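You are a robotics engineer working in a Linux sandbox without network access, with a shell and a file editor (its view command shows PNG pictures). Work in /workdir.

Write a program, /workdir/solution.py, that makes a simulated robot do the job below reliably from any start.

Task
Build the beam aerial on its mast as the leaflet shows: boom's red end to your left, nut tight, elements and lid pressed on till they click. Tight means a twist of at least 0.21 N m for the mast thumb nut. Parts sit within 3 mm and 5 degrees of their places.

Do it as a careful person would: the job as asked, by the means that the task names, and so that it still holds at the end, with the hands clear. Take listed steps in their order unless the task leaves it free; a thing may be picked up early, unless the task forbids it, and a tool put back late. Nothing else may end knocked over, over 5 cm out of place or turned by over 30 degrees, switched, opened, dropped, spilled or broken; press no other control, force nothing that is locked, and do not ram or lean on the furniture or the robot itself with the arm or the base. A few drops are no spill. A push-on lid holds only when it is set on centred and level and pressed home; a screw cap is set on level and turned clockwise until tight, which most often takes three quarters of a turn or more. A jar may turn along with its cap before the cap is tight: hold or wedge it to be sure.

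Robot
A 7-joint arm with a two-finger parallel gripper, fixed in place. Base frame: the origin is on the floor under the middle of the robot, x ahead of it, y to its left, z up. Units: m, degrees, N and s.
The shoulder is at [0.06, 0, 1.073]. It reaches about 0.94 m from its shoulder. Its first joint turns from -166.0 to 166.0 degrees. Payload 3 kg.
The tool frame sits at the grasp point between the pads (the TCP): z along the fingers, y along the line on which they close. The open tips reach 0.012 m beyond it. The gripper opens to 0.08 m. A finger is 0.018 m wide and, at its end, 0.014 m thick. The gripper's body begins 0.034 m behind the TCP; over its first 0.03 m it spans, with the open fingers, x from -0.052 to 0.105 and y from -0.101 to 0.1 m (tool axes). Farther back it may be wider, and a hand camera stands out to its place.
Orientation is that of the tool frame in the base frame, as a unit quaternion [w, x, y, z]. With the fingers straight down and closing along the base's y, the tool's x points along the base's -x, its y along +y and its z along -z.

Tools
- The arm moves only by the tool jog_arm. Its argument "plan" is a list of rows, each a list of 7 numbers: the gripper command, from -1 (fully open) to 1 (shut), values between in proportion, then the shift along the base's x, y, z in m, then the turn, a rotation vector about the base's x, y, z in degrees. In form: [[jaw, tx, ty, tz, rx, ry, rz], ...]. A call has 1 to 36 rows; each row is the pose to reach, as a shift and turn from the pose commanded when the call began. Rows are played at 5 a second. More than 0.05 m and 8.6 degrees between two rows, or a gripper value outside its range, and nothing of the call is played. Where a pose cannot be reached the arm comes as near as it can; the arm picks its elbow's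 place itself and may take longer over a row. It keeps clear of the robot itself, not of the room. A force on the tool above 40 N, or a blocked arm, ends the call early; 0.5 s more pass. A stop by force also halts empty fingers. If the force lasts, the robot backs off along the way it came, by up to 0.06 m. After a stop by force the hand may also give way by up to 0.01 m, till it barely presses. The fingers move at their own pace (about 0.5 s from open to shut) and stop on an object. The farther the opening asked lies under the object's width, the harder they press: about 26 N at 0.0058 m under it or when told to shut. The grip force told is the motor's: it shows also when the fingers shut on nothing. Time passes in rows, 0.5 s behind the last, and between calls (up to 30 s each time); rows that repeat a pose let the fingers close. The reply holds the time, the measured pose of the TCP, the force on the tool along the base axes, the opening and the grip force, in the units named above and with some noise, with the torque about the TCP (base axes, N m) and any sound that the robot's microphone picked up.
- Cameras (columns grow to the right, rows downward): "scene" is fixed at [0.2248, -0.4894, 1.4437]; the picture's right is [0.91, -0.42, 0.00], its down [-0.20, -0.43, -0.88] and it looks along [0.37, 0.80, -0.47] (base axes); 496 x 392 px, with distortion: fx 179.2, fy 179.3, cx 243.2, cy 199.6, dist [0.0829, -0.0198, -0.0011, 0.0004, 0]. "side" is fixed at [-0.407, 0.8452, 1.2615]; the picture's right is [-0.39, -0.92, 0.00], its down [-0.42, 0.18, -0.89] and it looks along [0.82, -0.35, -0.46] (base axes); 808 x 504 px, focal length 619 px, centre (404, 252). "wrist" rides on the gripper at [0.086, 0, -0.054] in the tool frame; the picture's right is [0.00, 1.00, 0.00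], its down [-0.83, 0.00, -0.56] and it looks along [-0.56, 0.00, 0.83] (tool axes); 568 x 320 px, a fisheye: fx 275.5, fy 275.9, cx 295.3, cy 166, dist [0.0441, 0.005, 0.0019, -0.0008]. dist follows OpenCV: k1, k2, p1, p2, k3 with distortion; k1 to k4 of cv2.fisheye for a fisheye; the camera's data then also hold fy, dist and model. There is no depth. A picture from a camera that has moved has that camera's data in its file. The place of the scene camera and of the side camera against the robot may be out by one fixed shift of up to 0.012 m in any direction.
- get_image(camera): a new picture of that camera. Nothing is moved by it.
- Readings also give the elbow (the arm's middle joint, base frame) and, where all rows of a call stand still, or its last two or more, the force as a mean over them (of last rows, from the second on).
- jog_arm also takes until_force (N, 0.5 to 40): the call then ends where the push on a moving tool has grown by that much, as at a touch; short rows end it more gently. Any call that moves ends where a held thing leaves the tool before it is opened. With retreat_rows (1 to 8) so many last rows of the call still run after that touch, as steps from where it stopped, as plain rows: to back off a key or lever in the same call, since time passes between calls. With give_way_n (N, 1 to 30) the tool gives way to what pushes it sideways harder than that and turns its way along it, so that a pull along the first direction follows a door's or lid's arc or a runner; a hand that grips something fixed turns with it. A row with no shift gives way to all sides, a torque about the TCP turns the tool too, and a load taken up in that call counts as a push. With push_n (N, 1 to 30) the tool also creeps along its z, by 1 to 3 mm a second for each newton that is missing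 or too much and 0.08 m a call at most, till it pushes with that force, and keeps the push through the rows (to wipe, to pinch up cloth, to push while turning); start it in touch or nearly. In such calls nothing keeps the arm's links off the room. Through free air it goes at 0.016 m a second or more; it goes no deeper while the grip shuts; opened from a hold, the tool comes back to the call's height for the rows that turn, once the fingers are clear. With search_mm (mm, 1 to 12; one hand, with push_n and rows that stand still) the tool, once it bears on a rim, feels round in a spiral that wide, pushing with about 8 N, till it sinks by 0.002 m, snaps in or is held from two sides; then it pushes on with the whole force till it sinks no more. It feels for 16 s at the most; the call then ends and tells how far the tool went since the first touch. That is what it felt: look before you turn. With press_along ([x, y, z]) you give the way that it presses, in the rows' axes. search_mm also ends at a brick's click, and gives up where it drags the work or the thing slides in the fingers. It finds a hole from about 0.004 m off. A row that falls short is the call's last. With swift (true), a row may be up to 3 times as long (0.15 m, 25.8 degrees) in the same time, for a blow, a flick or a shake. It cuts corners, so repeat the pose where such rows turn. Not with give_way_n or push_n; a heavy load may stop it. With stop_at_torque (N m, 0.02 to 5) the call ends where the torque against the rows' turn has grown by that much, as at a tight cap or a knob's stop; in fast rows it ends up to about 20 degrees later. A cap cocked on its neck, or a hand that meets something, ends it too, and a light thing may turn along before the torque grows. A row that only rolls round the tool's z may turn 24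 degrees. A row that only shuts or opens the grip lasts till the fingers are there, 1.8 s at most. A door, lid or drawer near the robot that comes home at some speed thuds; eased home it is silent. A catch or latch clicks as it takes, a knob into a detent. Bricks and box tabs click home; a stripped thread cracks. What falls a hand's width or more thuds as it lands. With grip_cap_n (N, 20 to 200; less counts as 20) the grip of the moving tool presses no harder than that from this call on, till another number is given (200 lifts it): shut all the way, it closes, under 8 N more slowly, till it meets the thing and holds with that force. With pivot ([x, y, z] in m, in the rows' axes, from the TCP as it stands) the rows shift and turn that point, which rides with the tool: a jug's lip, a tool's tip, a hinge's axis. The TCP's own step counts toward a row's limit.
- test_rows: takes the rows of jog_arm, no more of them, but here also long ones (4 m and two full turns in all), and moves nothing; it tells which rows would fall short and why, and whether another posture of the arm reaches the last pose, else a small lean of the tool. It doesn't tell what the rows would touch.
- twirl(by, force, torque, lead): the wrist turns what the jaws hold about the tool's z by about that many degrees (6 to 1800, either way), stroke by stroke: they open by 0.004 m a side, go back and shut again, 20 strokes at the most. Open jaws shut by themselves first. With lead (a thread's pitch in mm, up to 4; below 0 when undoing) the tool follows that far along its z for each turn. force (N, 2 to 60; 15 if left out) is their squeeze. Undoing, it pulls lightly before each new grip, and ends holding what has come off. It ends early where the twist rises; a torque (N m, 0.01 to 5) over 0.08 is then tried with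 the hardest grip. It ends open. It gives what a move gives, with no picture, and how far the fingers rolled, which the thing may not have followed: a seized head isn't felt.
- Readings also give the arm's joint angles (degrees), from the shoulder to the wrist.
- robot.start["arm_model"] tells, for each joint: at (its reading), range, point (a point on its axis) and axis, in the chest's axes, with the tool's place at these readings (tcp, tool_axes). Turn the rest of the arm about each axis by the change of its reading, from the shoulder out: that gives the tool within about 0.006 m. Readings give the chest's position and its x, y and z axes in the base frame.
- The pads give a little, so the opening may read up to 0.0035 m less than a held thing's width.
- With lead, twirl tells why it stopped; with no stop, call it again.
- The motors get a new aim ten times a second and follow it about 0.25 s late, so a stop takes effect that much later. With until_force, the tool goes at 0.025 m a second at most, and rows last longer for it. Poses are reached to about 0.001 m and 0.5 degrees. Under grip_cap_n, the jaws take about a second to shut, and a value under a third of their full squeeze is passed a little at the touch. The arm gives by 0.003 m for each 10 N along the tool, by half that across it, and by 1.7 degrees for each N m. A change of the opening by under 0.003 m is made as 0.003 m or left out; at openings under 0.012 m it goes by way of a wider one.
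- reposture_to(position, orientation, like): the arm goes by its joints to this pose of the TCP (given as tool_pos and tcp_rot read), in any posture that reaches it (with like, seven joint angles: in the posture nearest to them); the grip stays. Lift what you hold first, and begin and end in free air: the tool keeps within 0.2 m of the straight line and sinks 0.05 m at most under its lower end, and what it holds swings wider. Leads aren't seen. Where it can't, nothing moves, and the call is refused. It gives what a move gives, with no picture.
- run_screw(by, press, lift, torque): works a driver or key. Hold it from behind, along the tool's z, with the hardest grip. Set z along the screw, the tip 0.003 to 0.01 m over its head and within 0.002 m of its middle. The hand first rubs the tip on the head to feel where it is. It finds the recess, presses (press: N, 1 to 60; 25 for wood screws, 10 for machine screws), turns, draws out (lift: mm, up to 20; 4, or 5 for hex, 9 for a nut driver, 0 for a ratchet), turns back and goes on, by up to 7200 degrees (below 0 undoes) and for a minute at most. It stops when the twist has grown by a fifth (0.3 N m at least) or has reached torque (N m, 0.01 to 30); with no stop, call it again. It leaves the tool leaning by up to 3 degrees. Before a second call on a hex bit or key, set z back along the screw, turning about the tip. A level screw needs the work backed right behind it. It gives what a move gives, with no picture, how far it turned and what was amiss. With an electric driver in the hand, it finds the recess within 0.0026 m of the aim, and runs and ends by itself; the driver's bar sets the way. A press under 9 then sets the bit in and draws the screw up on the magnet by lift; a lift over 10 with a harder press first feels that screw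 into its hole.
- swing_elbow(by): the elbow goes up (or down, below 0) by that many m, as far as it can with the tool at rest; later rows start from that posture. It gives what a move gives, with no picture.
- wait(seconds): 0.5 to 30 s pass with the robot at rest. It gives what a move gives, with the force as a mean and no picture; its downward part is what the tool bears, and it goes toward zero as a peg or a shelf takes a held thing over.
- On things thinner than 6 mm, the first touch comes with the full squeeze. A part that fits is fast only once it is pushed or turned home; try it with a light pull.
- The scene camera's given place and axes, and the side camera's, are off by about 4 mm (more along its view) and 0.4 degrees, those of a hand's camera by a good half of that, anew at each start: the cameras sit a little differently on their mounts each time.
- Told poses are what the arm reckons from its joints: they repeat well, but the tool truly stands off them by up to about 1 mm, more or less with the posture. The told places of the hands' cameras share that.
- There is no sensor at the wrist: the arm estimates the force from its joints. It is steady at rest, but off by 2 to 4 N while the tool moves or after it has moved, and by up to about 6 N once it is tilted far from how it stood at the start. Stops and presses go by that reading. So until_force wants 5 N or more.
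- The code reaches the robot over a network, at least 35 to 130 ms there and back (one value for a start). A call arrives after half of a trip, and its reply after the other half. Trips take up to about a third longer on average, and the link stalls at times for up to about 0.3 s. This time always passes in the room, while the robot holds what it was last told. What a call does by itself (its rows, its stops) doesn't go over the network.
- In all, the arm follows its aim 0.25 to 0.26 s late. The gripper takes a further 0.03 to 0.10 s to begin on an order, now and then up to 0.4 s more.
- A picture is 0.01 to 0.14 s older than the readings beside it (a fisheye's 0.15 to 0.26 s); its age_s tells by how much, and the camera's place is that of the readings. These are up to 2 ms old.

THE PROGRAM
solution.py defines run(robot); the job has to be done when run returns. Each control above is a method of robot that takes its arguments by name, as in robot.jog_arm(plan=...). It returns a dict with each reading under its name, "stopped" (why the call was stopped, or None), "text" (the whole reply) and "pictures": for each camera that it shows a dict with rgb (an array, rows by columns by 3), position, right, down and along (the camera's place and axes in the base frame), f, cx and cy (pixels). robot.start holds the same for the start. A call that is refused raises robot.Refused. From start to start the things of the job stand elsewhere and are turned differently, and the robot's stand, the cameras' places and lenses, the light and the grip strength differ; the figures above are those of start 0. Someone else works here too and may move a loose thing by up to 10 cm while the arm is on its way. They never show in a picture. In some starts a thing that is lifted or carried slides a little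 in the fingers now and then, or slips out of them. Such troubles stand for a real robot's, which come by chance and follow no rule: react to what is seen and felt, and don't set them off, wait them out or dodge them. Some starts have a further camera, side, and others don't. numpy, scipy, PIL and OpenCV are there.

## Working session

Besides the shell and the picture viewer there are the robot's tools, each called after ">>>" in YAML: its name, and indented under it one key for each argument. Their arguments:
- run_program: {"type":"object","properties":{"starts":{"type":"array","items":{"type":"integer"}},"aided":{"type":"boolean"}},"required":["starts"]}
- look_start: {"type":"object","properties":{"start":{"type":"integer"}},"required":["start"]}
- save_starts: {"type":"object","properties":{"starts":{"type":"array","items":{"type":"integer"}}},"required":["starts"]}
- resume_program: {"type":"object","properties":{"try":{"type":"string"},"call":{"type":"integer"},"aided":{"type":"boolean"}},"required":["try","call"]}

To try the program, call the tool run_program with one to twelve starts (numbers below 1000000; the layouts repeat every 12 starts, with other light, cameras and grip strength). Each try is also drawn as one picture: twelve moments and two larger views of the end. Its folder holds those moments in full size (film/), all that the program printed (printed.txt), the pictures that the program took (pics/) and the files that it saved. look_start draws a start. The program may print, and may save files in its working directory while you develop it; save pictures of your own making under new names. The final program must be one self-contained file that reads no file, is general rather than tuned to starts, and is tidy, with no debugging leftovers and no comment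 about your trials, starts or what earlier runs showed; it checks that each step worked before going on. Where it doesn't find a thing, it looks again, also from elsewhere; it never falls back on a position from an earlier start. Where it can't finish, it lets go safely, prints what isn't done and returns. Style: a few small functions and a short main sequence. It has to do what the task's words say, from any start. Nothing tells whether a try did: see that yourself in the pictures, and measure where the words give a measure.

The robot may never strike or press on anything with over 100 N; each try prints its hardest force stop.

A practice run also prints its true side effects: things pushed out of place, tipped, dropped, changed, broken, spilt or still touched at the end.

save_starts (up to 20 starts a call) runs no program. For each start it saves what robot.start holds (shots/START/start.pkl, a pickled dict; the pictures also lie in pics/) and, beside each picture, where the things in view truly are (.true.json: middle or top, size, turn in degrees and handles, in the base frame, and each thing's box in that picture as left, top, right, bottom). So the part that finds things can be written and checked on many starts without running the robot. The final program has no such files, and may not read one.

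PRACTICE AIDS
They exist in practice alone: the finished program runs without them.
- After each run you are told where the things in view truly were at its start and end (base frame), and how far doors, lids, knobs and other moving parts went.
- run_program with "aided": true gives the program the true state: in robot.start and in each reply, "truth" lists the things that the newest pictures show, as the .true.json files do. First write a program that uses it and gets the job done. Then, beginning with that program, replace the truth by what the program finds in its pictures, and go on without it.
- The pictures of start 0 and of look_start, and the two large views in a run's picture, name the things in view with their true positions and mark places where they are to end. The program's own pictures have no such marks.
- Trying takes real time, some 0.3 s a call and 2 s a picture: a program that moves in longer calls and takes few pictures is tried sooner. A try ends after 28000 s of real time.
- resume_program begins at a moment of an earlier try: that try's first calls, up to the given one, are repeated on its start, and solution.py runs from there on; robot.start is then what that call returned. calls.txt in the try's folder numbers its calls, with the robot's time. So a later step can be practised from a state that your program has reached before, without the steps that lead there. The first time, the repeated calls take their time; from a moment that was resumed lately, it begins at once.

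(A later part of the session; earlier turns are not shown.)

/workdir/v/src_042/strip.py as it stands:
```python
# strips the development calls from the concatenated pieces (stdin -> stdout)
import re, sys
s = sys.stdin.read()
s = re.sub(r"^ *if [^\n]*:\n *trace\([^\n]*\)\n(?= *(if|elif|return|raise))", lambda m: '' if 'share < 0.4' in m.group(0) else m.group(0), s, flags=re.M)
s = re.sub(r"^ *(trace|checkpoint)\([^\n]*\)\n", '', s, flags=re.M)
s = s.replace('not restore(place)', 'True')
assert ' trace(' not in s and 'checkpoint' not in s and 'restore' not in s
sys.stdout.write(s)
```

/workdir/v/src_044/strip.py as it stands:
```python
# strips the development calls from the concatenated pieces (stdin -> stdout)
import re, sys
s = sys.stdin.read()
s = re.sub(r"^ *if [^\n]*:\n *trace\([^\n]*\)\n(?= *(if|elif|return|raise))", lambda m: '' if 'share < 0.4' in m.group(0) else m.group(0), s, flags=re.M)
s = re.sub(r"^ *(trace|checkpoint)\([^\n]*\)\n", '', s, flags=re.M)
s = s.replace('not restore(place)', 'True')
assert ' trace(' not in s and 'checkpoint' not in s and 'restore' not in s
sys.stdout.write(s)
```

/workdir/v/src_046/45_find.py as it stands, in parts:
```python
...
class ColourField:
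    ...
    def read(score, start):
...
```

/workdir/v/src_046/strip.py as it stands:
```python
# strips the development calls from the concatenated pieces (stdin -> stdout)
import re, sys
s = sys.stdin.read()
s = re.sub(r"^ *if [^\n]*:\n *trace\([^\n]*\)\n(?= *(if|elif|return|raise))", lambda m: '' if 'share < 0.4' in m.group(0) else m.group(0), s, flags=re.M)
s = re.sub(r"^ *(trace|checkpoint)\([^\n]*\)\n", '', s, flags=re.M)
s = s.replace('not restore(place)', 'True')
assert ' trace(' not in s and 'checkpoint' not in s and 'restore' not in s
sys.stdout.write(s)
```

View /workdir/runs/046_start200004/film.png

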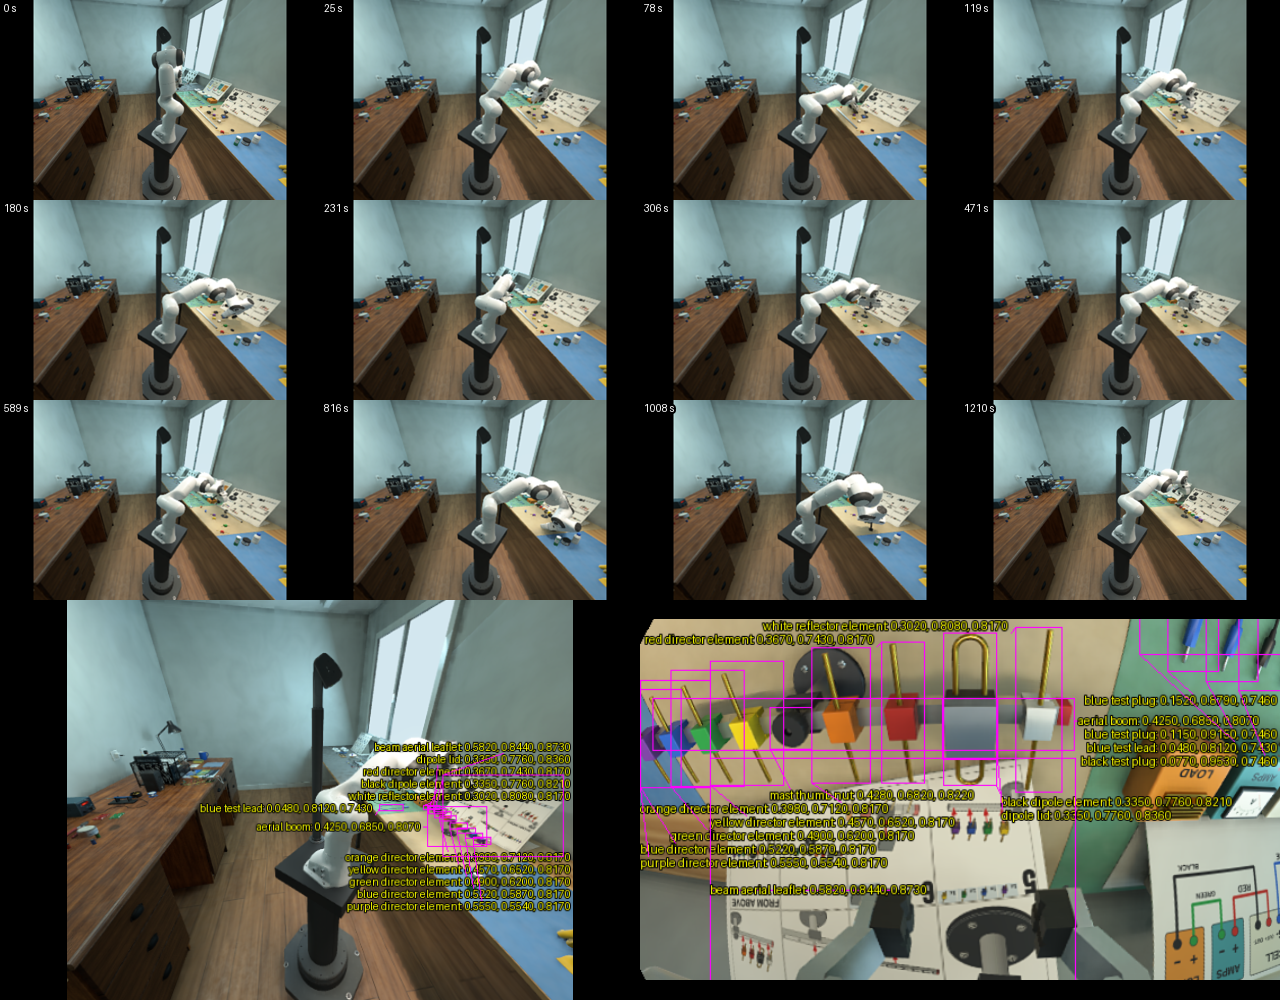

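```bash
cd /workdir; cat build.sh; cat resume.sh; ls src
```

```text
#!/bin/bash
# build.sh [final] [extra files]: concatenates src/NN_*.py into solution.py; without "final" the recorder is appended
cd /workdir
if [ "$1" = final ]; then cat src/[0-9][0-9]_*.py | python3 src/strip.py > solution.py; else cat src/[0-9][0-9]_*.py "$@" src/dev_tail.py > solution.py; fi
python3 -m py_compile solution.py && wc -l solution.py
#!/bin/bash
# resume.sh RUN CALL [extra files]: builds solution.py with the state that RUN had at that call
cd /workdir; r=$1; c=$2; shift; shift
echo "_STATE = '$(base64 -w0 runs/$r/state$c.pkl)'" > /tmp/state.py; ./build.sh /tmp/state.py "$@"
10_geometry.py
20_pictures.py
30_models.py
40_fit.py
45_find.py
50_arm.py
55_plan.py
57_moves.py
60_look.py
70_job.py
dev_tail.py
dimmodels.py
dims2.py
exp_base.py
fitdims.py
geo.py
lab.py
replay.py
sheet.py
strip.py
x_boomdrop.py
x_boomlift.py
x_down.py
x_monkey.py
x_square.py
x_survey.py
x_tip.py
```

```bash
cd /workdir; grep -h "^twirl\|twirl " runs/0[2-4]*/printed.txt | grep -v "twirl 0.12" | cut -c1-200 | awk '{print $1,$2,$3,$4,$5,$6,$7,$8,$9,$10,$11,$12,$13,$14,$15,$16,$17,$18,$19,$20,$21,$22}' | head -80
```

```text
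(no output)
```

```bash
cd /workdir; ls runs | tail -30 | tr '\n' ' '; echo; grep -H "twirl" runs/0[2-4]*/trace.txt | grep -v "twirl 0.12" | cut -c1-260 | head -70; echo; grep -h "nut is tight" runs/*/printed.txt | sort | uniq -c
```

```text
044_start100007 044_start100008 044_start100009 044_start100010 044_start100011 044_start100012 045_start48 045_start49 045_start50 045_start51 045_start52 045_start53 045_start54 045_start55 045_start56 045_start57 045_start58 045_start59 046_start200001 046_start200002 046_start200003 046_start200004 046_start200005 046_start200006 046_start200007 046_start200008 046_start200009 046_start200010 046_start200011 046_start200012 
runs/021_start4/trace.txt:62 401 twirl 0.30 60.00 None [-1.2  1.2  3.1][0. 0. 0.]
runs/021_start4/trace.txt:63 420 twirl 0.26 11.00 the twist at the wrist rose to the torque asked for [-1.4  1.4  3.1][0. 0. 0.]
runs/022_start24/trace.txt:126 408 twirl 0.30 41.00 the twist at the wrist rose to the torque asked for [-0.5  0.5  3.9][0. 0. 0.]
runs/022_start25/trace.txt:104 362 twirl 0.30 60.00 None [-0.2 -0.6  4.1][0. 0. 0.]
runs/022_start25/trace.txt:105 373 twirl 0.26 2.00 the twist at the wrist rose to the torque asked for [-0.3 -0.2  3.9][0. 0. 0.]
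runs/022_start26/trace.txt:88 323 twirl 0.30 2.00 the twist at the wrist rose to the torque asked for [-1.   1.8  3.7][0. 0. 0.]
runs/022_start27/trace.txt:110 372 twirl 0.30 1.00 the twist at the wrist rose to the torque asked for [-0.9  1.2  4.9][0. 0. 0.]
runs/022_start28/trace.txt:106 376 twirl 0.30 2.00 the twist at the wrist rose to the torque asked for [-1.7  0.5  3.5][0. 0. 0.]
runs/022_start29/trace.txt:141 398 twirl 0.30 60.00 None [-1.2  0.4  3.5][0. 0. 0.]
runs/022_start29/trace.txt:142 421 twirl 0.26 60.00 None [-1.2  0.6  3.9][0. 0. 0.]
runs/022_start29/trace.txt:143 439 twirl 0.22 22.00 the twist at the wrist rose to the torque asked for [-0.9  0.4  3.9][0. 0. 0.]
runs/022_start30/trace.txt:86 326 twirl 0.30 47.00 the twist at the wrist rose to the torque asked for [ 0.7 -1.5  2.3][0. 0. 0.]
runs/022_start31/trace.txt:105 353 twirl 0.30 60.00 None [0.9 0.1 2.9][0. 0. 0.]
runs/022_start31/trace.txt:106 365 twirl 0.26 2.00 the twist at the wrist rose to the torque asked for [0.7 0.2 3. ][0. 0. 0.]
runs/022_start33/trace.txt:134 430 twirl 0.30 60.00 None [-0.7  1.5  3.1][0. 0. 0.]
runs/022_start33/trace.txt:135 441 twirl 0.26 1.00 the twist at the wrist rose to the torque asked for [-0.3  0.8  3.3][0. 0. 0.]
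runs/022_start34/trace.txt:126 356 twirl 0.30 60.00 None [-1.   0.2 -1.2][0. 0. 0.]
runs/022_start34/trace.txt:127 362 twirl 0.26 60.00 None [-1.7  1.2 -1.7][0. 0. 0.]
runs/022_start34/trace.txt:128 375 twirl 0.22 60.00 None [-1.6  1.2 -1.8][0. 0. 0.]
runs/022_start35/trace.txt:68 292 twirl 0.30 11.00 the twist at the wrist rose to the torque asked for [-0.8  0.1  2.9][0. 0. 0.]
runs/023_start36/trace.txt:131 406 twirl 0.30 2.00 the twist at the wrist rose to the torque asked for [-0.8  1.4  3.8][0. 0. 0.]
runs/023_start37/trace.txt:108 355 twirl 0.30 17.00 the twist at the wrist rose to the torque asked for [-0.6  1.2  4.6][0. 0. 0.]
runs/023_start38/trace.txt:93 338 twirl 0.30 60.00 None [-1.9 -0.6  4.4][0. 0. 0.]
runs/023_start38/trace.txt:94 350 twirl 0.26 2.00 the twist at the wrist rose to the torque asked for [-1.6 -0.3  4.4][0. 0. 0.]
runs/023_start39/trace.txt:113 370 twirl 0.30 11.00 the twist at the wrist rose to the torque asked for [-0.3  1.   4.1][0. 0. 0.]
runs/023_start40/trace.txt:107 390 twirl 0.30 60.00 None [-0.9  0.8  4.6][0. 0. 0.]
runs/023_start40/trace.txt:108 407 twirl 0.26 60.00 None [-0.9  0.9  4.5][0. 0. 0.]
runs/023_start40/trace.txt:109 419 twirl 0.22 2.00 the twist at the wrist rose to the torque asked for [-0.7  0.9  4.4][0. 0. 0.]
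runs/023_start41/trace.txt:146 452 twirl 0.30 2.00 the twist at the wrist rose to the torque asked for [-0.4  1.5  4.7][0. 0. 0.]
runs/023_start42/trace.txt:97 360 twirl 0.30 1.00 the twist at the wrist rose to the torque asked for [ 1.8 -0.2  4.3][0. 0. 0.]
runs/023_start43/trace.txt:110 365 twirl 0.30 2.00 the twist at the wrist rose to the torque asked for [-0.3  0.3  3.9][0. 0. 0.]
runs/023_start44/trace.txt:111 392 twirl 0.30 60.00 None [ 0.4 -1.4  4. ][0. 0. 0.]
runs/023_start44/trace.txt:112 404 twirl 0.26 17.00 the twist at the wrist rose to the torque asked for [ 0.4 -2.3  4.1][0. 0. 0.]
runs/023_start45/trace.txt:127 404 twirl 0.30 11.00 the twist at the wrist rose to the torque asked for [-0.5  0.6  4.6][0. 0. 0.]
runs/023_start46/trace.txt:155 447 twirl 0.30 42.00 the twist at the wrist rose to the torque asked for [-0.8  1.   3.5][0. 0. 0.]
runs/023_start47/trace.txt:73 313 twirl 0.30 2.00 the twist at the wrist rose to the torque asked for [-0.5  2.4  3.2][0. 0. 0.]
runs/024_start50/trace.txt:147 436 twirl 0.30 60.00 None [-1.1 -0.6  4.4][0. 0. 0.]
runs/024_start50/trace.txt:148 451 twirl 0.26 60.00 None [-1.   0.5  4.6][0. 0. 0.]
runs/024_start50/trace.txt:149 466 twirl 0.22 60.00 None [-0.8  0.3  5.4][0. 0. 0.]
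runs/024_start50/trace.txt:152 493 twirl 0.30 60.00 None [-0.9  0.4  3.8][0. 0. 0.]
runs/024_start50/trace.txt:153 507 twirl 0.26 60.00 None [-0.9  0.1  4.1][0. 0. 0.]
runs/024_start50/trace.txt:154 521 twirl 0.22 60.00 None [-1.   0.4  4.1][0. 0. 0.]
runs/024_start50/trace.txt:157 554 twirl 0.30 60.00 None [-0.6  0.3  4.7][0. 0. 0.]
runs/024_start50/trace.txt:158 569 twirl 0.26 60.00 None [-0.8  0.3  5.2][0. 0. 0.]
runs/024_start50/trace.txt:159 580 twirl 0.22 1.00 the twist at the wrist rose to the torque asked for [-0.1  0.1  5.6][0. 0. 0.]
runs/024_start51/trace.txt:181 498 twirl 0.30 2.00 the twist at the wrist rose to the torque asked for [0.3 0.8 4.3][0. 0. 0.]
runs/024_start52/trace.txt:147 430 twirl 0.30 60.00 None [ 0.2 -0.5  3.4][0. 0. 0.]
runs/024_start52/trace.txt:148 450 twirl 0.26 21.00 the twist at the wrist rose to the torque asked for [ 0.5 -0.5  3.6][0. 0. 0.]
runs/024_start55/trace.txt:173 513 twirl 0.30 2.00 the twist at the wrist rose to the torque asked for [-0.5  0.8  4.2][0. 0. 0.]
runs/026_start48/trace.txt:173 499 twirl 0.30 2.00 the twist at the wrist rose to the torque asked for [-0.2  0.4  3.6][0. 0. 0.]
runs/026_start49/trace.txt:225 660 twirl 0.30 2.00 the twist at the wrist rose to the torque asked for [-0.6  0.8  3.7][0. 0. 0.]
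runs/026_start50/trace.txt:149 448 twirl 0.30 60.00 None [-0.1  0.   4.2][0. 0. 0.]
runs/026_start50/trace.txt:150 456 twirl 0.26 60.00 None [0.4 0.1 5. ][0. 0. 0.]
runs/026_start50/trace.txt:151 467 twirl 0.22 1.00 the twist at the wrist rose to the torque asked for [0.4 0.  5.3][0. 0. 0.]
runs/026_start53/trace.txt:450 1056 twirl 0.30 60.00 None [-0.4 -0.5  3.6][0. 0. 0.]
runs/026_start53/trace.txt:451 1064 twirl 0.26 60.00 None [-0.5 -0.7  3.7][0. 0. 0.]
runs/026_start53/trace.txt:452 1081 twirl 0.22 2.00 the twist at the wrist rose to the torque asked for [-1.  -0.5  3.9][0. 0. 0.]
runs/026_start55/trace.txt:243 688 twirl 0.30 1.00 the twist at the wrist rose to the torque asked for [0.9 0.1 3.6][0. 0. 0.]
runs/026_start56/trace.txt:183 511 twirl 0.30 60.00 None [0.1 1.1 5.1][0. 0. 0.]
runs/026_start56/trace.txt:184 527 twirl 0.26 60.00 None [-0.1  0.3  5.2][0. 0. 0.]
runs/026_start56/trace.txt:185 540 twirl 0.22 11.00 the twist at the wrist rose to the torque asked for [-0.5  0.7  5.2][0. 0. 0.]
runs/026_start58/trace.txt:362 953 twirl 0.30 2.00 the twist at the wrist rose to the torque asked for [-0.3  1.6  3.6][0. 0. 0.]
runs/026_start59/trace.txt:113 394 twirl 0.30 2.00 the twist at the wrist rose to the torque asked for [-2.5 -0.9  3.8][0. 0. 0.]
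runs/028_start63/trace.txt:107 368 twirl 0.30 17.00 the twist at the wrist rose to the torque asked for [-0.3  1.3  4.1][0. 0. 0.]
runs/028_start67/trace.txt:110 373 twirl 0.30 2.00 the twist at the wrist rose to the torque asked for [0.1 0.3 3.7][0. 0. 0.]
runs/028_start68/trace.txt:108 374 twirl 0.30 2.00 the twist at the wrist rose to the torque asked for [0.3 1.1 4.3][0. 0. 0.]
runs/028_start71/trace.txt:73 319 twirl 0.30 11.00 the twist at the wrist rose to the torque asked for [-0.9  0.7  4.2][0. 0. 0.]
runs/029_start54/trace.txt:376 969 twirl 0.30 2.00 the twist at the wrist rose to the torque asked for [-0.5  0.5  4.6][0. 0. 0.]
runs/029_start55/trace.txt:148 445 twirl 0.30 1.00 the twist at the wrist rose to the torque asked for [1.4 0.4 3.7][0. 0. 0.]
runs/029_start56/trace.txt:518 1261 twirl 0.30 11.00 the twist at the wrist rose to the torque asked for [0.  1.9 3.6][0. 0. 0.]

     10 The nut is tight at 0.22 N m.
      6 The nut is tight at 0.26 N m.
     52 The nut is tight at 0.3 N m.
```

```bash
cd /workdir; cat src/50_arm.py; cat src/dev_tail.py
```

```text
# ---------------------------------------------------------------- the arm

SHOULDER = np.array([0.06, 0.0, 1.073])
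UPPER_ARM, FOREARM, FOREARM_DIP = 0.3266, 0.3928, np.radians(12.1)
DOWN = pose(axes=np.diag([-1.0, 1.0, -1.0]))
CAMERA = shift(0.086, 0, -0.054) @ turn('y', -34.2)
STILL = (0,) * 6


def attitude(yaw, tilt):
    """The tool with its camera looking along that heading; a tilt above 0 raises the camera."""
    return turn('z', yaw) @ DOWN @ turn('y', tilt)


def posture(tool):
    """With the elbow up: the wrist's place, the last joint's angle, and the slack (below 0: out of reach)."""
    x, y, z, place = tool[:3].T
    flange = place - 0.2069 * z - SHOULDER
    crank = unit(flange * (1, 1, 0))
    for _ in range(4):
        span = flange - 0.088 * crank
        reach, ahead = np.linalg.norm(span), unit(span * (1, 1, 0))
        corner = np.arccos(min(1, (FOREARM ** 2 + reach ** 2 - UPPER_ARM ** 2) / (2 * FOREARM * reach)))
        pitch = np.arcsin(span[2] / reach) - corner - FOREARM_DIP
        forearm, back = ahead * np.cos(pitch) + UP * np.sin(pitch), UP * np.cos(pitch) - ahead * np.sin(pitch)
        crank = forearm + max(0, 0.2 + back @ z) * back
        crank = unit(crank - (crank @ z) * z)
    roll = wrap(np.degrees(np.arctan2(crank @ y, -crank @ x)) + 45) - 45
    bend = np.degrees(np.arctan2(-back @ z, forearm @ z))
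    sway = np.degrees(np.arcsin(abs(ahead[0] * z[1] - ahead[1] * z[0])))
    ease = np.interp(bend - 0.3 * sway, (-44, -24, -6, 32), (-1, 0, 0.1, 2))
    slack = min((0.714 - reach) / 0.045, (reach - 0.26) / 0.04, ease, (156 - abs(roll + 45)) / 20)
    return SHOULDER + span, roll, slack


def within_reach(tool):
    """The pose, drawn in towards the shoulder as far as the arm needs."""
    inward = 0.01 * unit((SHOULDER - tool[:3, 3]) * (1, 1, 0))
    return next((p for p in (pose(i * inward) @ tool for i in range(25)) if posture(p)[2] > 0.15), tool)


def between(start, end, step, angle):
    """Poses along a straight move, turning the way round that the last joint can go."""
    (wrist_a, roll_a, _), (wrist_b, roll_b, _) = posture(start), posture(end)
    yaw = wrap(heading(wrist_b - SHOULDER) - heading(wrist_a - SHOULDER)) - (roll_b - roll_a)
    plain = heading(end[:3, 1]) - heading(start[:3, 1])
    yaw += wrap(plain - yaw)
    lean = Rotation.from_matrix((inverse(start) @ turn('z', -yaw) @ end)[:3, :3]).as_rotvec()
    way = end[:3, 3] - start[:3, 3]
    count = int(np.ceil(max(np.linalg.norm(way) / step, (abs(yaw) + np.degrees(np.linalg.norm(lean))) / angle, 1)))
    return [pose(start[:3, 3] + f * way, (turn('z', f * yaw) @ start @ twist([0, 0, 0, *(f * lean)]))[:3, :3])
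            for f in np.arange(1, count + 1) / count]


class Arm:
    """The robot's controls, with the tool's last pose and the opening that the jaws are told."""

    def __init__(self, robot):
        self.robot, self.opening, self.clicks = robot, 0.08, 0
        self.note(robot.start)

    def note(self, reply):
        self.reply, self.stopped = reply, reply.get('stopped')
        self.tool = pose(reply['tool_pos'], Rotation.from_quat(np.roll(reply['tcp_rot'], -1)).as_matrix())
        self.clicks += any(sound in reply.get('heard', '') for sound in ('snap', 'click'))

    def jog(self, *steps, **options):
        jaw = float(np.clip(1 - self.opening / 0.04, -1, 1))
        self.note(self.robot.jog_arm(plan=[[jaw, *map(float, step)] for step in steps], **options))
        if 'left the tool' in (self.stopped or ''):
            raise Trouble('the part slipped out of the fingers')

    def move(self, *goals, step=0.04, **options):
        """Go through these poses in straight lines; tells whether nothing stopped the arm."""
        path = [self.tool]
        for goal in goals:
            path += between(path[-1], goal, step, 7)
        while len(path) > 1:
            count = next((i for i, p in enumerate(path) if i > 36 or gap(p, self.tool)[1] > 150), len(path))
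            self.jog(*((*(p[:3, 3] - self.tool[:3, 3]),
                        *Rotation.from_matrix(p[:3, :3] @ self.tool[:3, :3].T).as_rotvec(degrees=True))
                       for p in path[1:count]), **options)
            if self.stopped:
                return False
            path = path[count - 1:]
        return True

    def feel_to(self, goal, force):
        """Go there unless something is touched. The force reading wavers, so one early stop is not believed."""
        return any(self.move(goal, step=0.005, until_force=force) or gap(self.tool, goal)[0] < 2.5 * MM
                   for _ in range(2))

    def set_jaws(self, opening):
        self.opening = opening
        self.jog(STILL, STILL)

    def settle(self):
        self.note(self.robot.wait(seconds=0.5))


# ---- development only: record all calls
import pickle as _pickle, traceback as _tb, os as _os, time as _time
np.set_printoptions(suppress=True, precision=1, linewidth=200)
class _Rec:
    def __init__(s, robot):
        s._r = robot; s.start = robot.start; s.Refused = robot.Refused; s._f = open('log.pkl', 'wb'); s._n = 0; s.t = 0
        _pickle.dump(('start', {}, robot.start), s._f)
    def __getattr__(s, name):
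        def call(**k):
            r = getattr(s._r, name)(**k); s._n += 1; s.t = r.get('t', s.t)
            _pickle.dump((name, k, r), s._f); s._f.flush(); return r
        return call
def _show(a):
    if isinstance(a, np.ndarray) and a.shape == (4, 4):
        return f'{a[:3, 3] * 1e3}{Rotation.from_matrix(a[:3, :3]).as_rotvec(degrees=True)}'
    if isinstance(a, Move):
        lean = lambda T: round(np.degrees(np.arcsin((T @ a.grip.tool)[2, 0])))
        return f"{a.thing.name} {'MOUNT' if a.mounts else 'rest'} {a.thing.rest} lean {lean(a.thing.pose)} {lean(a.goal)} w{a.grip.width * 1e3:.0f} a{a.grip.area} open {a.pick.opening * 1e3:.0f} {a.place.opening * 1e3:.0f} cost {a.pick.cost:.1f} {a.place.cost:.1f}"
    if isinstance(a, float): return f'{a * 1e3:.1f}mm' if abs(a) < .06 else f'{a:.2f}'
    return str(a)
def trace(*a):
    with open('trace.txt', 'a') as f: print(_rec._n, round(_rec.t), *map(_show, a), file=f)
def checkpoint(p):
    _pickle.dump((_rec._n, p.bench, p.clutter, p.mount, p.cast, {n: (t.pose, t.is_loose) for n, t in p.things.items()}), open(f'state{_rec._n}.pkl', 'wb'))
def restore(p):
    if '_STATE' not in globals(): return False
    import base64
    _, p.bench, p.clutter, p.mount, p.cast, T = _pickle.loads(base64.b64decode(_STATE))
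    for n, (a, b) in T.items(): p.things[n].pose, p.things[n].is_loose = a, b
    p.arm.opening = p.arm.reply['width']
    return True
_run = run
def run(robot):
    global _rec
    _rec = _Rec(robot)
    try: _run(_rec)
    except Exception: print(_tb.format_exc()[-700:])
```

```bash
cd /workdir; python3 - <<'EOF'
import re
rows=[l.split() for l in open('runs/046_start200004/calls.txt')]
t0=0; out=[]
for r in rows:
    t=float(r[1]); n=r[3]
    out.append(f"{r[0]}:{n[0] if n!='get_image' else 'P'}{t-t0:.1f}"); t0=t
for i in range(0,len(out),25): print(' '.join(out[i:i+25]))
EOF
ls runs/046_start200004/pics | head -20; ls runs/046_start200004/pics | wc -l; sed -n '/def travel/,/^    def /p' src/60_look.py
```

```text
1:j5.1 2:w1.1 3:P0.1 4:j2.8 5:w1.1 6:P0.1 7:j2.6 8:w1.1 9:P0.1 10:j3.4 11:w1.1 12:P0.0 13:j2.6 14:w1.1 15:P0.1 16:j3.0 17:w1.1 18:P0.1 19:j3.8 20:w1.1 21:P0.1 22:j3.8 23:w1.1 24:P0.1 25:j35.2
26:w1.1 27:P0.1 28:j1.6 29:j1.8 30:j1.1 31:w1.1 32:P0.1 33:j1.7 34:j1.4 35:j1.2 36:j1.2 37:j5.8 38:j1.8 39:w1.1 40:P0.1 41:j2.8 42:w1.1 43:P0.1 44:j2.6 45:w1.1 46:P0.1 47:j3.6 48:w1.1 49:P0.0 50:j2.7
51:w1.1 52:P0.0 53:j3.1 54:w1.1 55:P0.1 56:j3.8 57:w1.1 58:P0.1 59:j3.8 60:w1.1 61:P0.1 62:j29.5 63:w1.0 64:P0.1 65:j1.6 66:j1.8 67:j1.2 68:w1.0 69:P0.1 70:j1.5 71:j4.3 72:w1.0 73:P0.1 74:j1.7 75:j2.1
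76:j1.1 77:j1.4 78:w1.1 79:P0.1 80:j4.4 81:w1.1 82:P0.1 83:j1.7 84:j1.8 85:j1.2 86:w1.1 87:P0.1 88:j1.5 89:j4.0 90:w1.1 91:P0.1 92:j1.8 93:j1.8 94:j1.0 95:j1.3 96:w1.1 97:P0.1 98:j5.6 99:w1.1 100:P0.1
101:j1.4 102:j1.6 103:j1.2 104:w1.1 105:P0.0 106:j1.5 107:j6.4 108:j4.0 109:w1.1 110:P0.1 111:j1.3 112:j1.8 113:j1.2 114:j1.2 115:w1.1 116:P0.1 117:j4.5 118:w1.1 119:P0.1 120:j1.9 121:j1.5 122:j0.9 123:w1.1 124:P0.1 125:j1.5
126:j3.2 127:w1.1 128:P0.1 129:j1.3 130:w1.1 131:P0.1 132:j1.2 133:j3.5 134:j17.2 135:j2.1 136:j1.1 137:j2.8 138:j2.6 139:j1.2 140:j1.0 141:j1.4 142:j4.8 143:w1.1 144:P0.1 145:j1.6 146:j1.6 147:j1.1 148:w1.1 149:P0.1 150:j1.5
151:j4.2 152:w1.1 153:P0.1 154:j1.5 155:w1.1 156:P0.1 157:j1.1 158:j1.8 159:j4.4 160:t38.1 161:j0.7 162:t38.9 163:j0.7 164:t39.0 165:j0.8 166:t39.0 167:j0.8 168:t12.7 169:j0.8 170:t12.7 171:j1.0 172:j1.1 173:j8.3 174:j1.9 175:w1.1
176:P0.1 177:j1.8 178:j1.8 179:j1.2 180:w1.0 181:P0.1 182:j2.2 183:j4.6 184:w1.0 185:P0.1 186:j1.6 187:j2.1 188:j1.2 189:j1.1 190:w1.1 191:P0.1 192:j6.1 193:w1.1 194:P0.0 195:j1.8 196:j1.8 197:j1.2 198:w1.1 199:P0.1 200:j1.5
201:j5.5 202:j2.9 203:w1.1 204:P0.1 205:j1.8 206:w1.1 207:P0.0 208:j1.2 209:j1.5 210:j4.0 211:j1.2 212:j1.2 213:j6.7 214:w1.1 215:P0.1 216:j1.7 217:j1.6 218:j1.1 219:w1.1 220:P0.1 221:j1.6 222:j5.2 223:w1.1 224:P0.1 225:j1.8
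226:w1.1 227:P0.1 228:j1.2 229:j2.0 230:j4.3 231:j1.2 232:j1.2 233:j8.4 234:w1.0 235:P0.1 236:j1.5 237:j1.5 238:j1.2 239:w1.1 240:P0.1 241:j1.5 242:j5.6 243:w1.0 244:P0.1 245:j1.5 246:j2.1 247:j1.2 248:j1.4 249:w1.1 250:P0.1
251:j7.8 252:j2.2 253:w1.1 254:P0.1 255:j1.6 256:j1.8 257:j1.2 258:w1.1 259:P0.1 260:j1.5 261:j7.9 262:j0.7 263:w1.1 264:P0.1 265:j1.4 266:j1.8 267:j1.2 268:j1.2 269:w1.1 270:P0.0 271:j7.6 272:w1.1 273:P0.1 274:j1.5 275:j1.6
276:j1.2 277:w1.1 278:P0.1 279:j1.5 280:j5.3 281:w1.1 282:P0.1 283:j1.8 284:w1.0 285:P0.1 286:j1.2 287:j2.2 288:j6.3 289:j1.2 290:j1.2 291:j10.5 292:w1.1 293:P0.1 294:j1.5 295:j1.6 296:j1.2 297:w1.1 298:P0.1 299:j1.5 300:j5.9
301:w1.1 302:P0.1 303:j1.5 304:j1.8 305:j1.1 306:j1.2 307:w1.1 308:P0.1 309:j7.0 310:w1.1 311:P0.1 312:j1.5 313:j1.6 314:j1.2 315:w1.1 316:P0.1 317:j1.5 318:j3.9 319:w1.0 320:P0.1 321:j1.6 322:w1.1 323:P0.1 324:j1.2 325:j1.6
326:j2.6 327:j1.1 328:j1.2 329:j5.1 330:w1.1 331:P0.1 332:j2.4 333:j1.8 334:j1.2 335:w1.1 336:P0.0 337:j2.3 338:j3.2 339:w1.1 340:P0.1 341:j1.8 342:w1.0 343:P0.1 344:j1.2 345:j2.2 346:j6.7 347:j1.0 348:j1.2 349:j8.4 350:w1.1
351:P0.1 352:j1.3 353:j1.6 354:j1.2 355:w1.1 356:P0.1 357:j1.5 358:j7.8 359:j1.9 360:w1.1 361:P0.1 362:j1.4 363:j2.1 364:j1.2 365:j1.2 366:w1.1 367:P0.1 368:j6.8 369:w1.0 370:P0.1 371:j1.4 372:j1.8 373:j1.2 374:w1.0 375:P0.1
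376:j1.5 377:j2.3 378:j1.1 379:j1.4 380:j3.0 381:w1.1 382:P0.1 383:j3.0 384:w1.1 385:P0.1 386:j2.6 387:w1.1 388:P0.1 389:j3.6 390:w1.1 391:P0.1 392:j2.6 393:w1.1 394:P0.1 395:j3.0 396:w1.1 397:P0.1 398:j3.8 399:w1.1 400:P0.1
401:j3.8 402:w1.1 403:P0.1 404:j15.6 405:w1.0 406:P0.1 407:j1.4 408:j1.6 409:j1.2 410:w1.1 411:P0.1 412:j1.5 413:j4.2 414:w1.1 415:P0.1 416:j1.3 417:j2.1 418:j1.2 419:j1.4 420:w1.1 421:P0.1 422:j3.6 423:w1.1 424:P0.1 425:j1.3
426:j1.6 427:j1.2 428:w1.1 429:P0.1 430:j1.5 431:j7.8 432:j1.8 433:w1.1 434:P0.1 435:j1.5 436:j2.0 437:j1.2 438:j1.2 439:w1.1 440:P0.1 441:j4.4 442:w1.1 443:P0.1 444:j1.4 445:j1.6 446:j1.2 447:w1.1 448:P0.0 449:j1.6 450:j6.3
451:w1.0 452:P0.1 453:j1.4 454:j1.7 455:j1.2 456:j1.4 457:w1.1 458:P0.1 459:j5.3 460:w1.1 461:P0.0 462:j1.4 463:j1.6 464:j1.2 465:w1.0 466:P0.1 467:j1.5 468:j7.7 469:j1.8 470:w1.1 471:P0.1 472:j1.4 473:j2.1 474:j1.0 475:j1.2
476:w1.0 477:P0.1 478:j6.6 479:w1.1 480:P0.1 481:j1.4 482:j1.8 483:j1.2 484:w1.1 485:P0.1 486:j1.5 487:j5.4 488:j2.0 489:w1.1 490:P0.1 491:j1.7 492:w1.1 493:P0.1 494:j1.1 495:j2.4 496:j5.6 497:j1.1 498:j1.2 499:j4.2 500:w1.1
501:P0.1 502:j1.5 503:j1.5 504:j1.2 505:w1.1 506:P0.1 507:j1.5 508:j3.1 509:j1.2 510:j1.3 511:j3.2 512:w1.1 513:P0.1 514:j2.8 515:w1.1 516:P0.1 517:j2.6 518:w1.1 519:P0.1 520:j3.4 521:w1.1 522:P0.1 523:j2.6 524:w1.1 525:P0.0
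526:j3.1 527:w1.1 528:P0.0 529:j3.9 530:w1.1 531:P0.0 532:j3.9 533:w1.0 534:P0.1 535:j10.4 536:w1.1 537:P0.1 538:j1.4 539:j1.8 540:j1.2 541:w1.0 542:P0.1 543:j1.5 544:j3.0 545:w1.1 546:P0.1 547:j1.7 548:w1.1 549:P0.1 550:j1.1
551:j1.7 552:j7.2 553:j1.1 554:j1.2 555:j3.8 556:w1.1 557:P0.1 558:j1.3 559:j1.8 560:j1.2 561:w1.1 562:P0.1 563:j1.5 564:j4.0 565:w1.1 566:P0.1 567:j1.7 568:w1.1 569:P0.1 570:j1.1 571:j1.7 572:j2.9 573:j1.0 574:j1.2 575:j6.2
576:w1.1 577:P0.1 578:j1.3 579:j1.6 580:j1.1 581:w1.1 582:P0.1 583:j1.5 584:j6.5 585:w1.1 586:P0.0 587:j1.8 588:w1.0 589:P0.1 590:j1.1 591:j2.0 592:j6.4 593:j1.2 594:j1.2 595:j1.0
000_scene.json
000_scene.png
000_side.json
000_side.png
000_wrist.json
000_wrist.png
004_wrist.json
004_wrist.png
008_wrist.json
008_wrist.png
011_wrist.json
011_wrist.png
015_wrist.json
015_wrist.png
018_wrist.json
018_wrist.png
022_wrist.json
022_wrist.png
026_wrist.json
026_wrist.png
266
    def travel(self, goal):
        """Go to that pose. A part is carried along the open strip of the mat, away from aerial and edge."""
        stations, opening, load = [self.arm.tool, goal], self.arm.opening, None
        if self.held:
            opening, load = self.arm.reply['width'], (self.held.shape, self.load)
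            depths = [apply(inverse(self.bench), tool[:3, 3])[1] for tool in stations]
            stations[1:1] = [pose((np.clip(y, *OPEN_STRIP) - y) * self.bench[:3, 1]) @ tool
                             for y, tool in zip(depths, stations)]
        if not self.arm.move(*self.planner.scene(self.held).route(stations, opening, load)):
            raise Trouble(f'the arm was stopped on its way: {self.arm.stopped}')

    def picture(self):
```

```bash
cd /workdir; cat > /tmp/nt.py <<'EOF'
import pickle,glob,sys,numpy as np,os
def load(f):
    with open(f,'rb') as h:
        while True:
            try: yield pickle.load(h)
            except Exception: return
for f in sorted(glob.glob('runs/0[2-4]*/log.pkl')):
    tr=os.path.join(os.path.dirname(f),'trace.txt')
    if not os.path.exists(tr) or 'twirl 0.30' not in open(tr).read(): continue
    ff=[];res=[]
    for n,k,r in load(f):
        if n=='jog_arm' and r['finger_force']>10 and 0.02<r['width']<0.03 and not res: ff.append(r['finger_force'])
        if n=='twirl' and k['torque']>0.2 and k['by']>0: res.append((k['torque'],int(r['fingers rolled']),bool(r['stopped'])))
    print(f.split('/')[1], 'grip %.1f'%np.median(ff[-8:]) if ff else '-', ' '.join(f"{a}:{b}{'*' if c else ''}" for a,b,c in res))
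EOF
timeout 500 python3 /tmp/nt.py | sort -k3 -n
```

```text
023_start43 grip 22.7 0.3:2*
023_start47 grip 22.9 0.3:2*
028_start68 grip 23.0 0.3:2*
021_start4 grip 23.9 0.3:60 0.26:11*
042_start14 grip 23.9 0.3:17*
028_start67 grip 24.1 0.3:2*
023_start39 grip 25.9 0.3:11*
022_start31 grip 26.1 0.3:60 0.26:2*
026_start58 grip 26.1 0.3:2*
042_start31 grip 26.1 0.3:60 0.26:60 0.22:32*
042_start58 grip 26.1 0.3:47*
029_start58 grip 26.2 0.3:11*
029_start57 grip 27.1 0.3:60 0.26:60 0.22:17*
043_start212 grip 27.1 0.3:60 0.26:60 0.22:2*
023_start42 grip 27.9 0.3:1*
024_start50 grip 28.0 0.3:60 0.26:60 0.22:60 0.3:60 0.26:60 0.22:60 0.3:60 0.26:60 0.22:1*
028_start71 grip 28.0 0.3:11*
042_start50 grip 28.0 0.3:60 0.26:60 0.22:60 0.3:60 0.26:60 0.22:60 0.3:60 0.26:60 0.22:60 0.3:60 0.26:1*
026_start50 grip 28.1 0.3:60 0.26:60 0.22:1*
024_start51 grip 28.2 0.3:2*
023_start37 grip 28.9 0.3:17*
023_start38 grip 28.9 0.3:60 0.26:2*
023_start46 grip 28.9 0.3:42*
043_start259 grip 29.0 0.3:60 0.26:48*
028_start63 grip 29.1 0.3:17*
043_start264 grip 29.8 0.3:2*
026_start53 grip 29.9 0.3:60 0.26:60 0.22:2*
022_start34 grip 30.1 0.3:60 0.26:60 0.22:60
023_start44 grip 30.1 0.3:60 0.26:17*
041_start30 grip 30.1 0.3:2* 0.3:2*
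022_start30 grip 30.2 0.3:47*
037_start26 grip 30.9 0.3:60 0.26:60 0.22:1*
022_start25 grip 31.1 0.3:60 0.26:2*
022_start26 grip 31.2 0.3:2*
043_start254 grip 32.0 0.3:60 0.26:2*
023_start45 grip 33.0 0.3:11*
026_start59 grip 33.9 0.3:2*
042_start59 grip 34.0 0.3:11*
029_start59 grip 34.1 0.3:11*
023_start36 grip 35.2 0.3:2*
022_start33 grip 35.9 0.3:60 0.26:1*
041_start33 grip 35.9 0.3:60 0.26:60 0.22:32* 0.3:2* 0.3:60 0.26:60 0.22:1*
022_start29 grip 36.0 0.3:60 0.26:60 0.22:22*
041_start29 grip 36.0 0.3:17* 0.3:11*
042_start33 grip 36.1 0.3:2*
043_start219 grip 36.8 0.3:2*
024_start52 grip 39.0 0.3:60 0.26:21*
041_start28 grip 39.0 0.3:60 0.26:60 0.22:2*
043_start312 grip 39.0 0.3:11*
022_start27 grip 39.1 0.3:1*
022_start28 grip 39.2 0.3:2*
041_start27 grip 39.2 0.3:2*
022_start35 grip 39.8 0.3:11*
023_start41 grip 40.0 0.3:2*
026_start48 grip 40.0 0.3:2*
029_start54 grip 40.2 0.3:2*
022_start24 grip 40.7 0.3:41*
024_start55 grip 40.9 0.3:2*
037_start24 grip 40.9 0.3:2*
026_start55 grip 41.0 0.3:1*
029_start55 grip 41.0 0.3:1*
026_start49 grip 41.1 0.3:2*
039_start24 grip 41.1 0.3:2* 0.3:17* 0.3:60 0.26:2* 0.3:2* 0.3:2*
029_start56 grip 42.1 0.3:11*
026_start56 grip 42.2 0.3:60 0.26:60 0.22:11*
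023_start40 grip 44.0 0.3:60 0.26:60 0.22:2*
```

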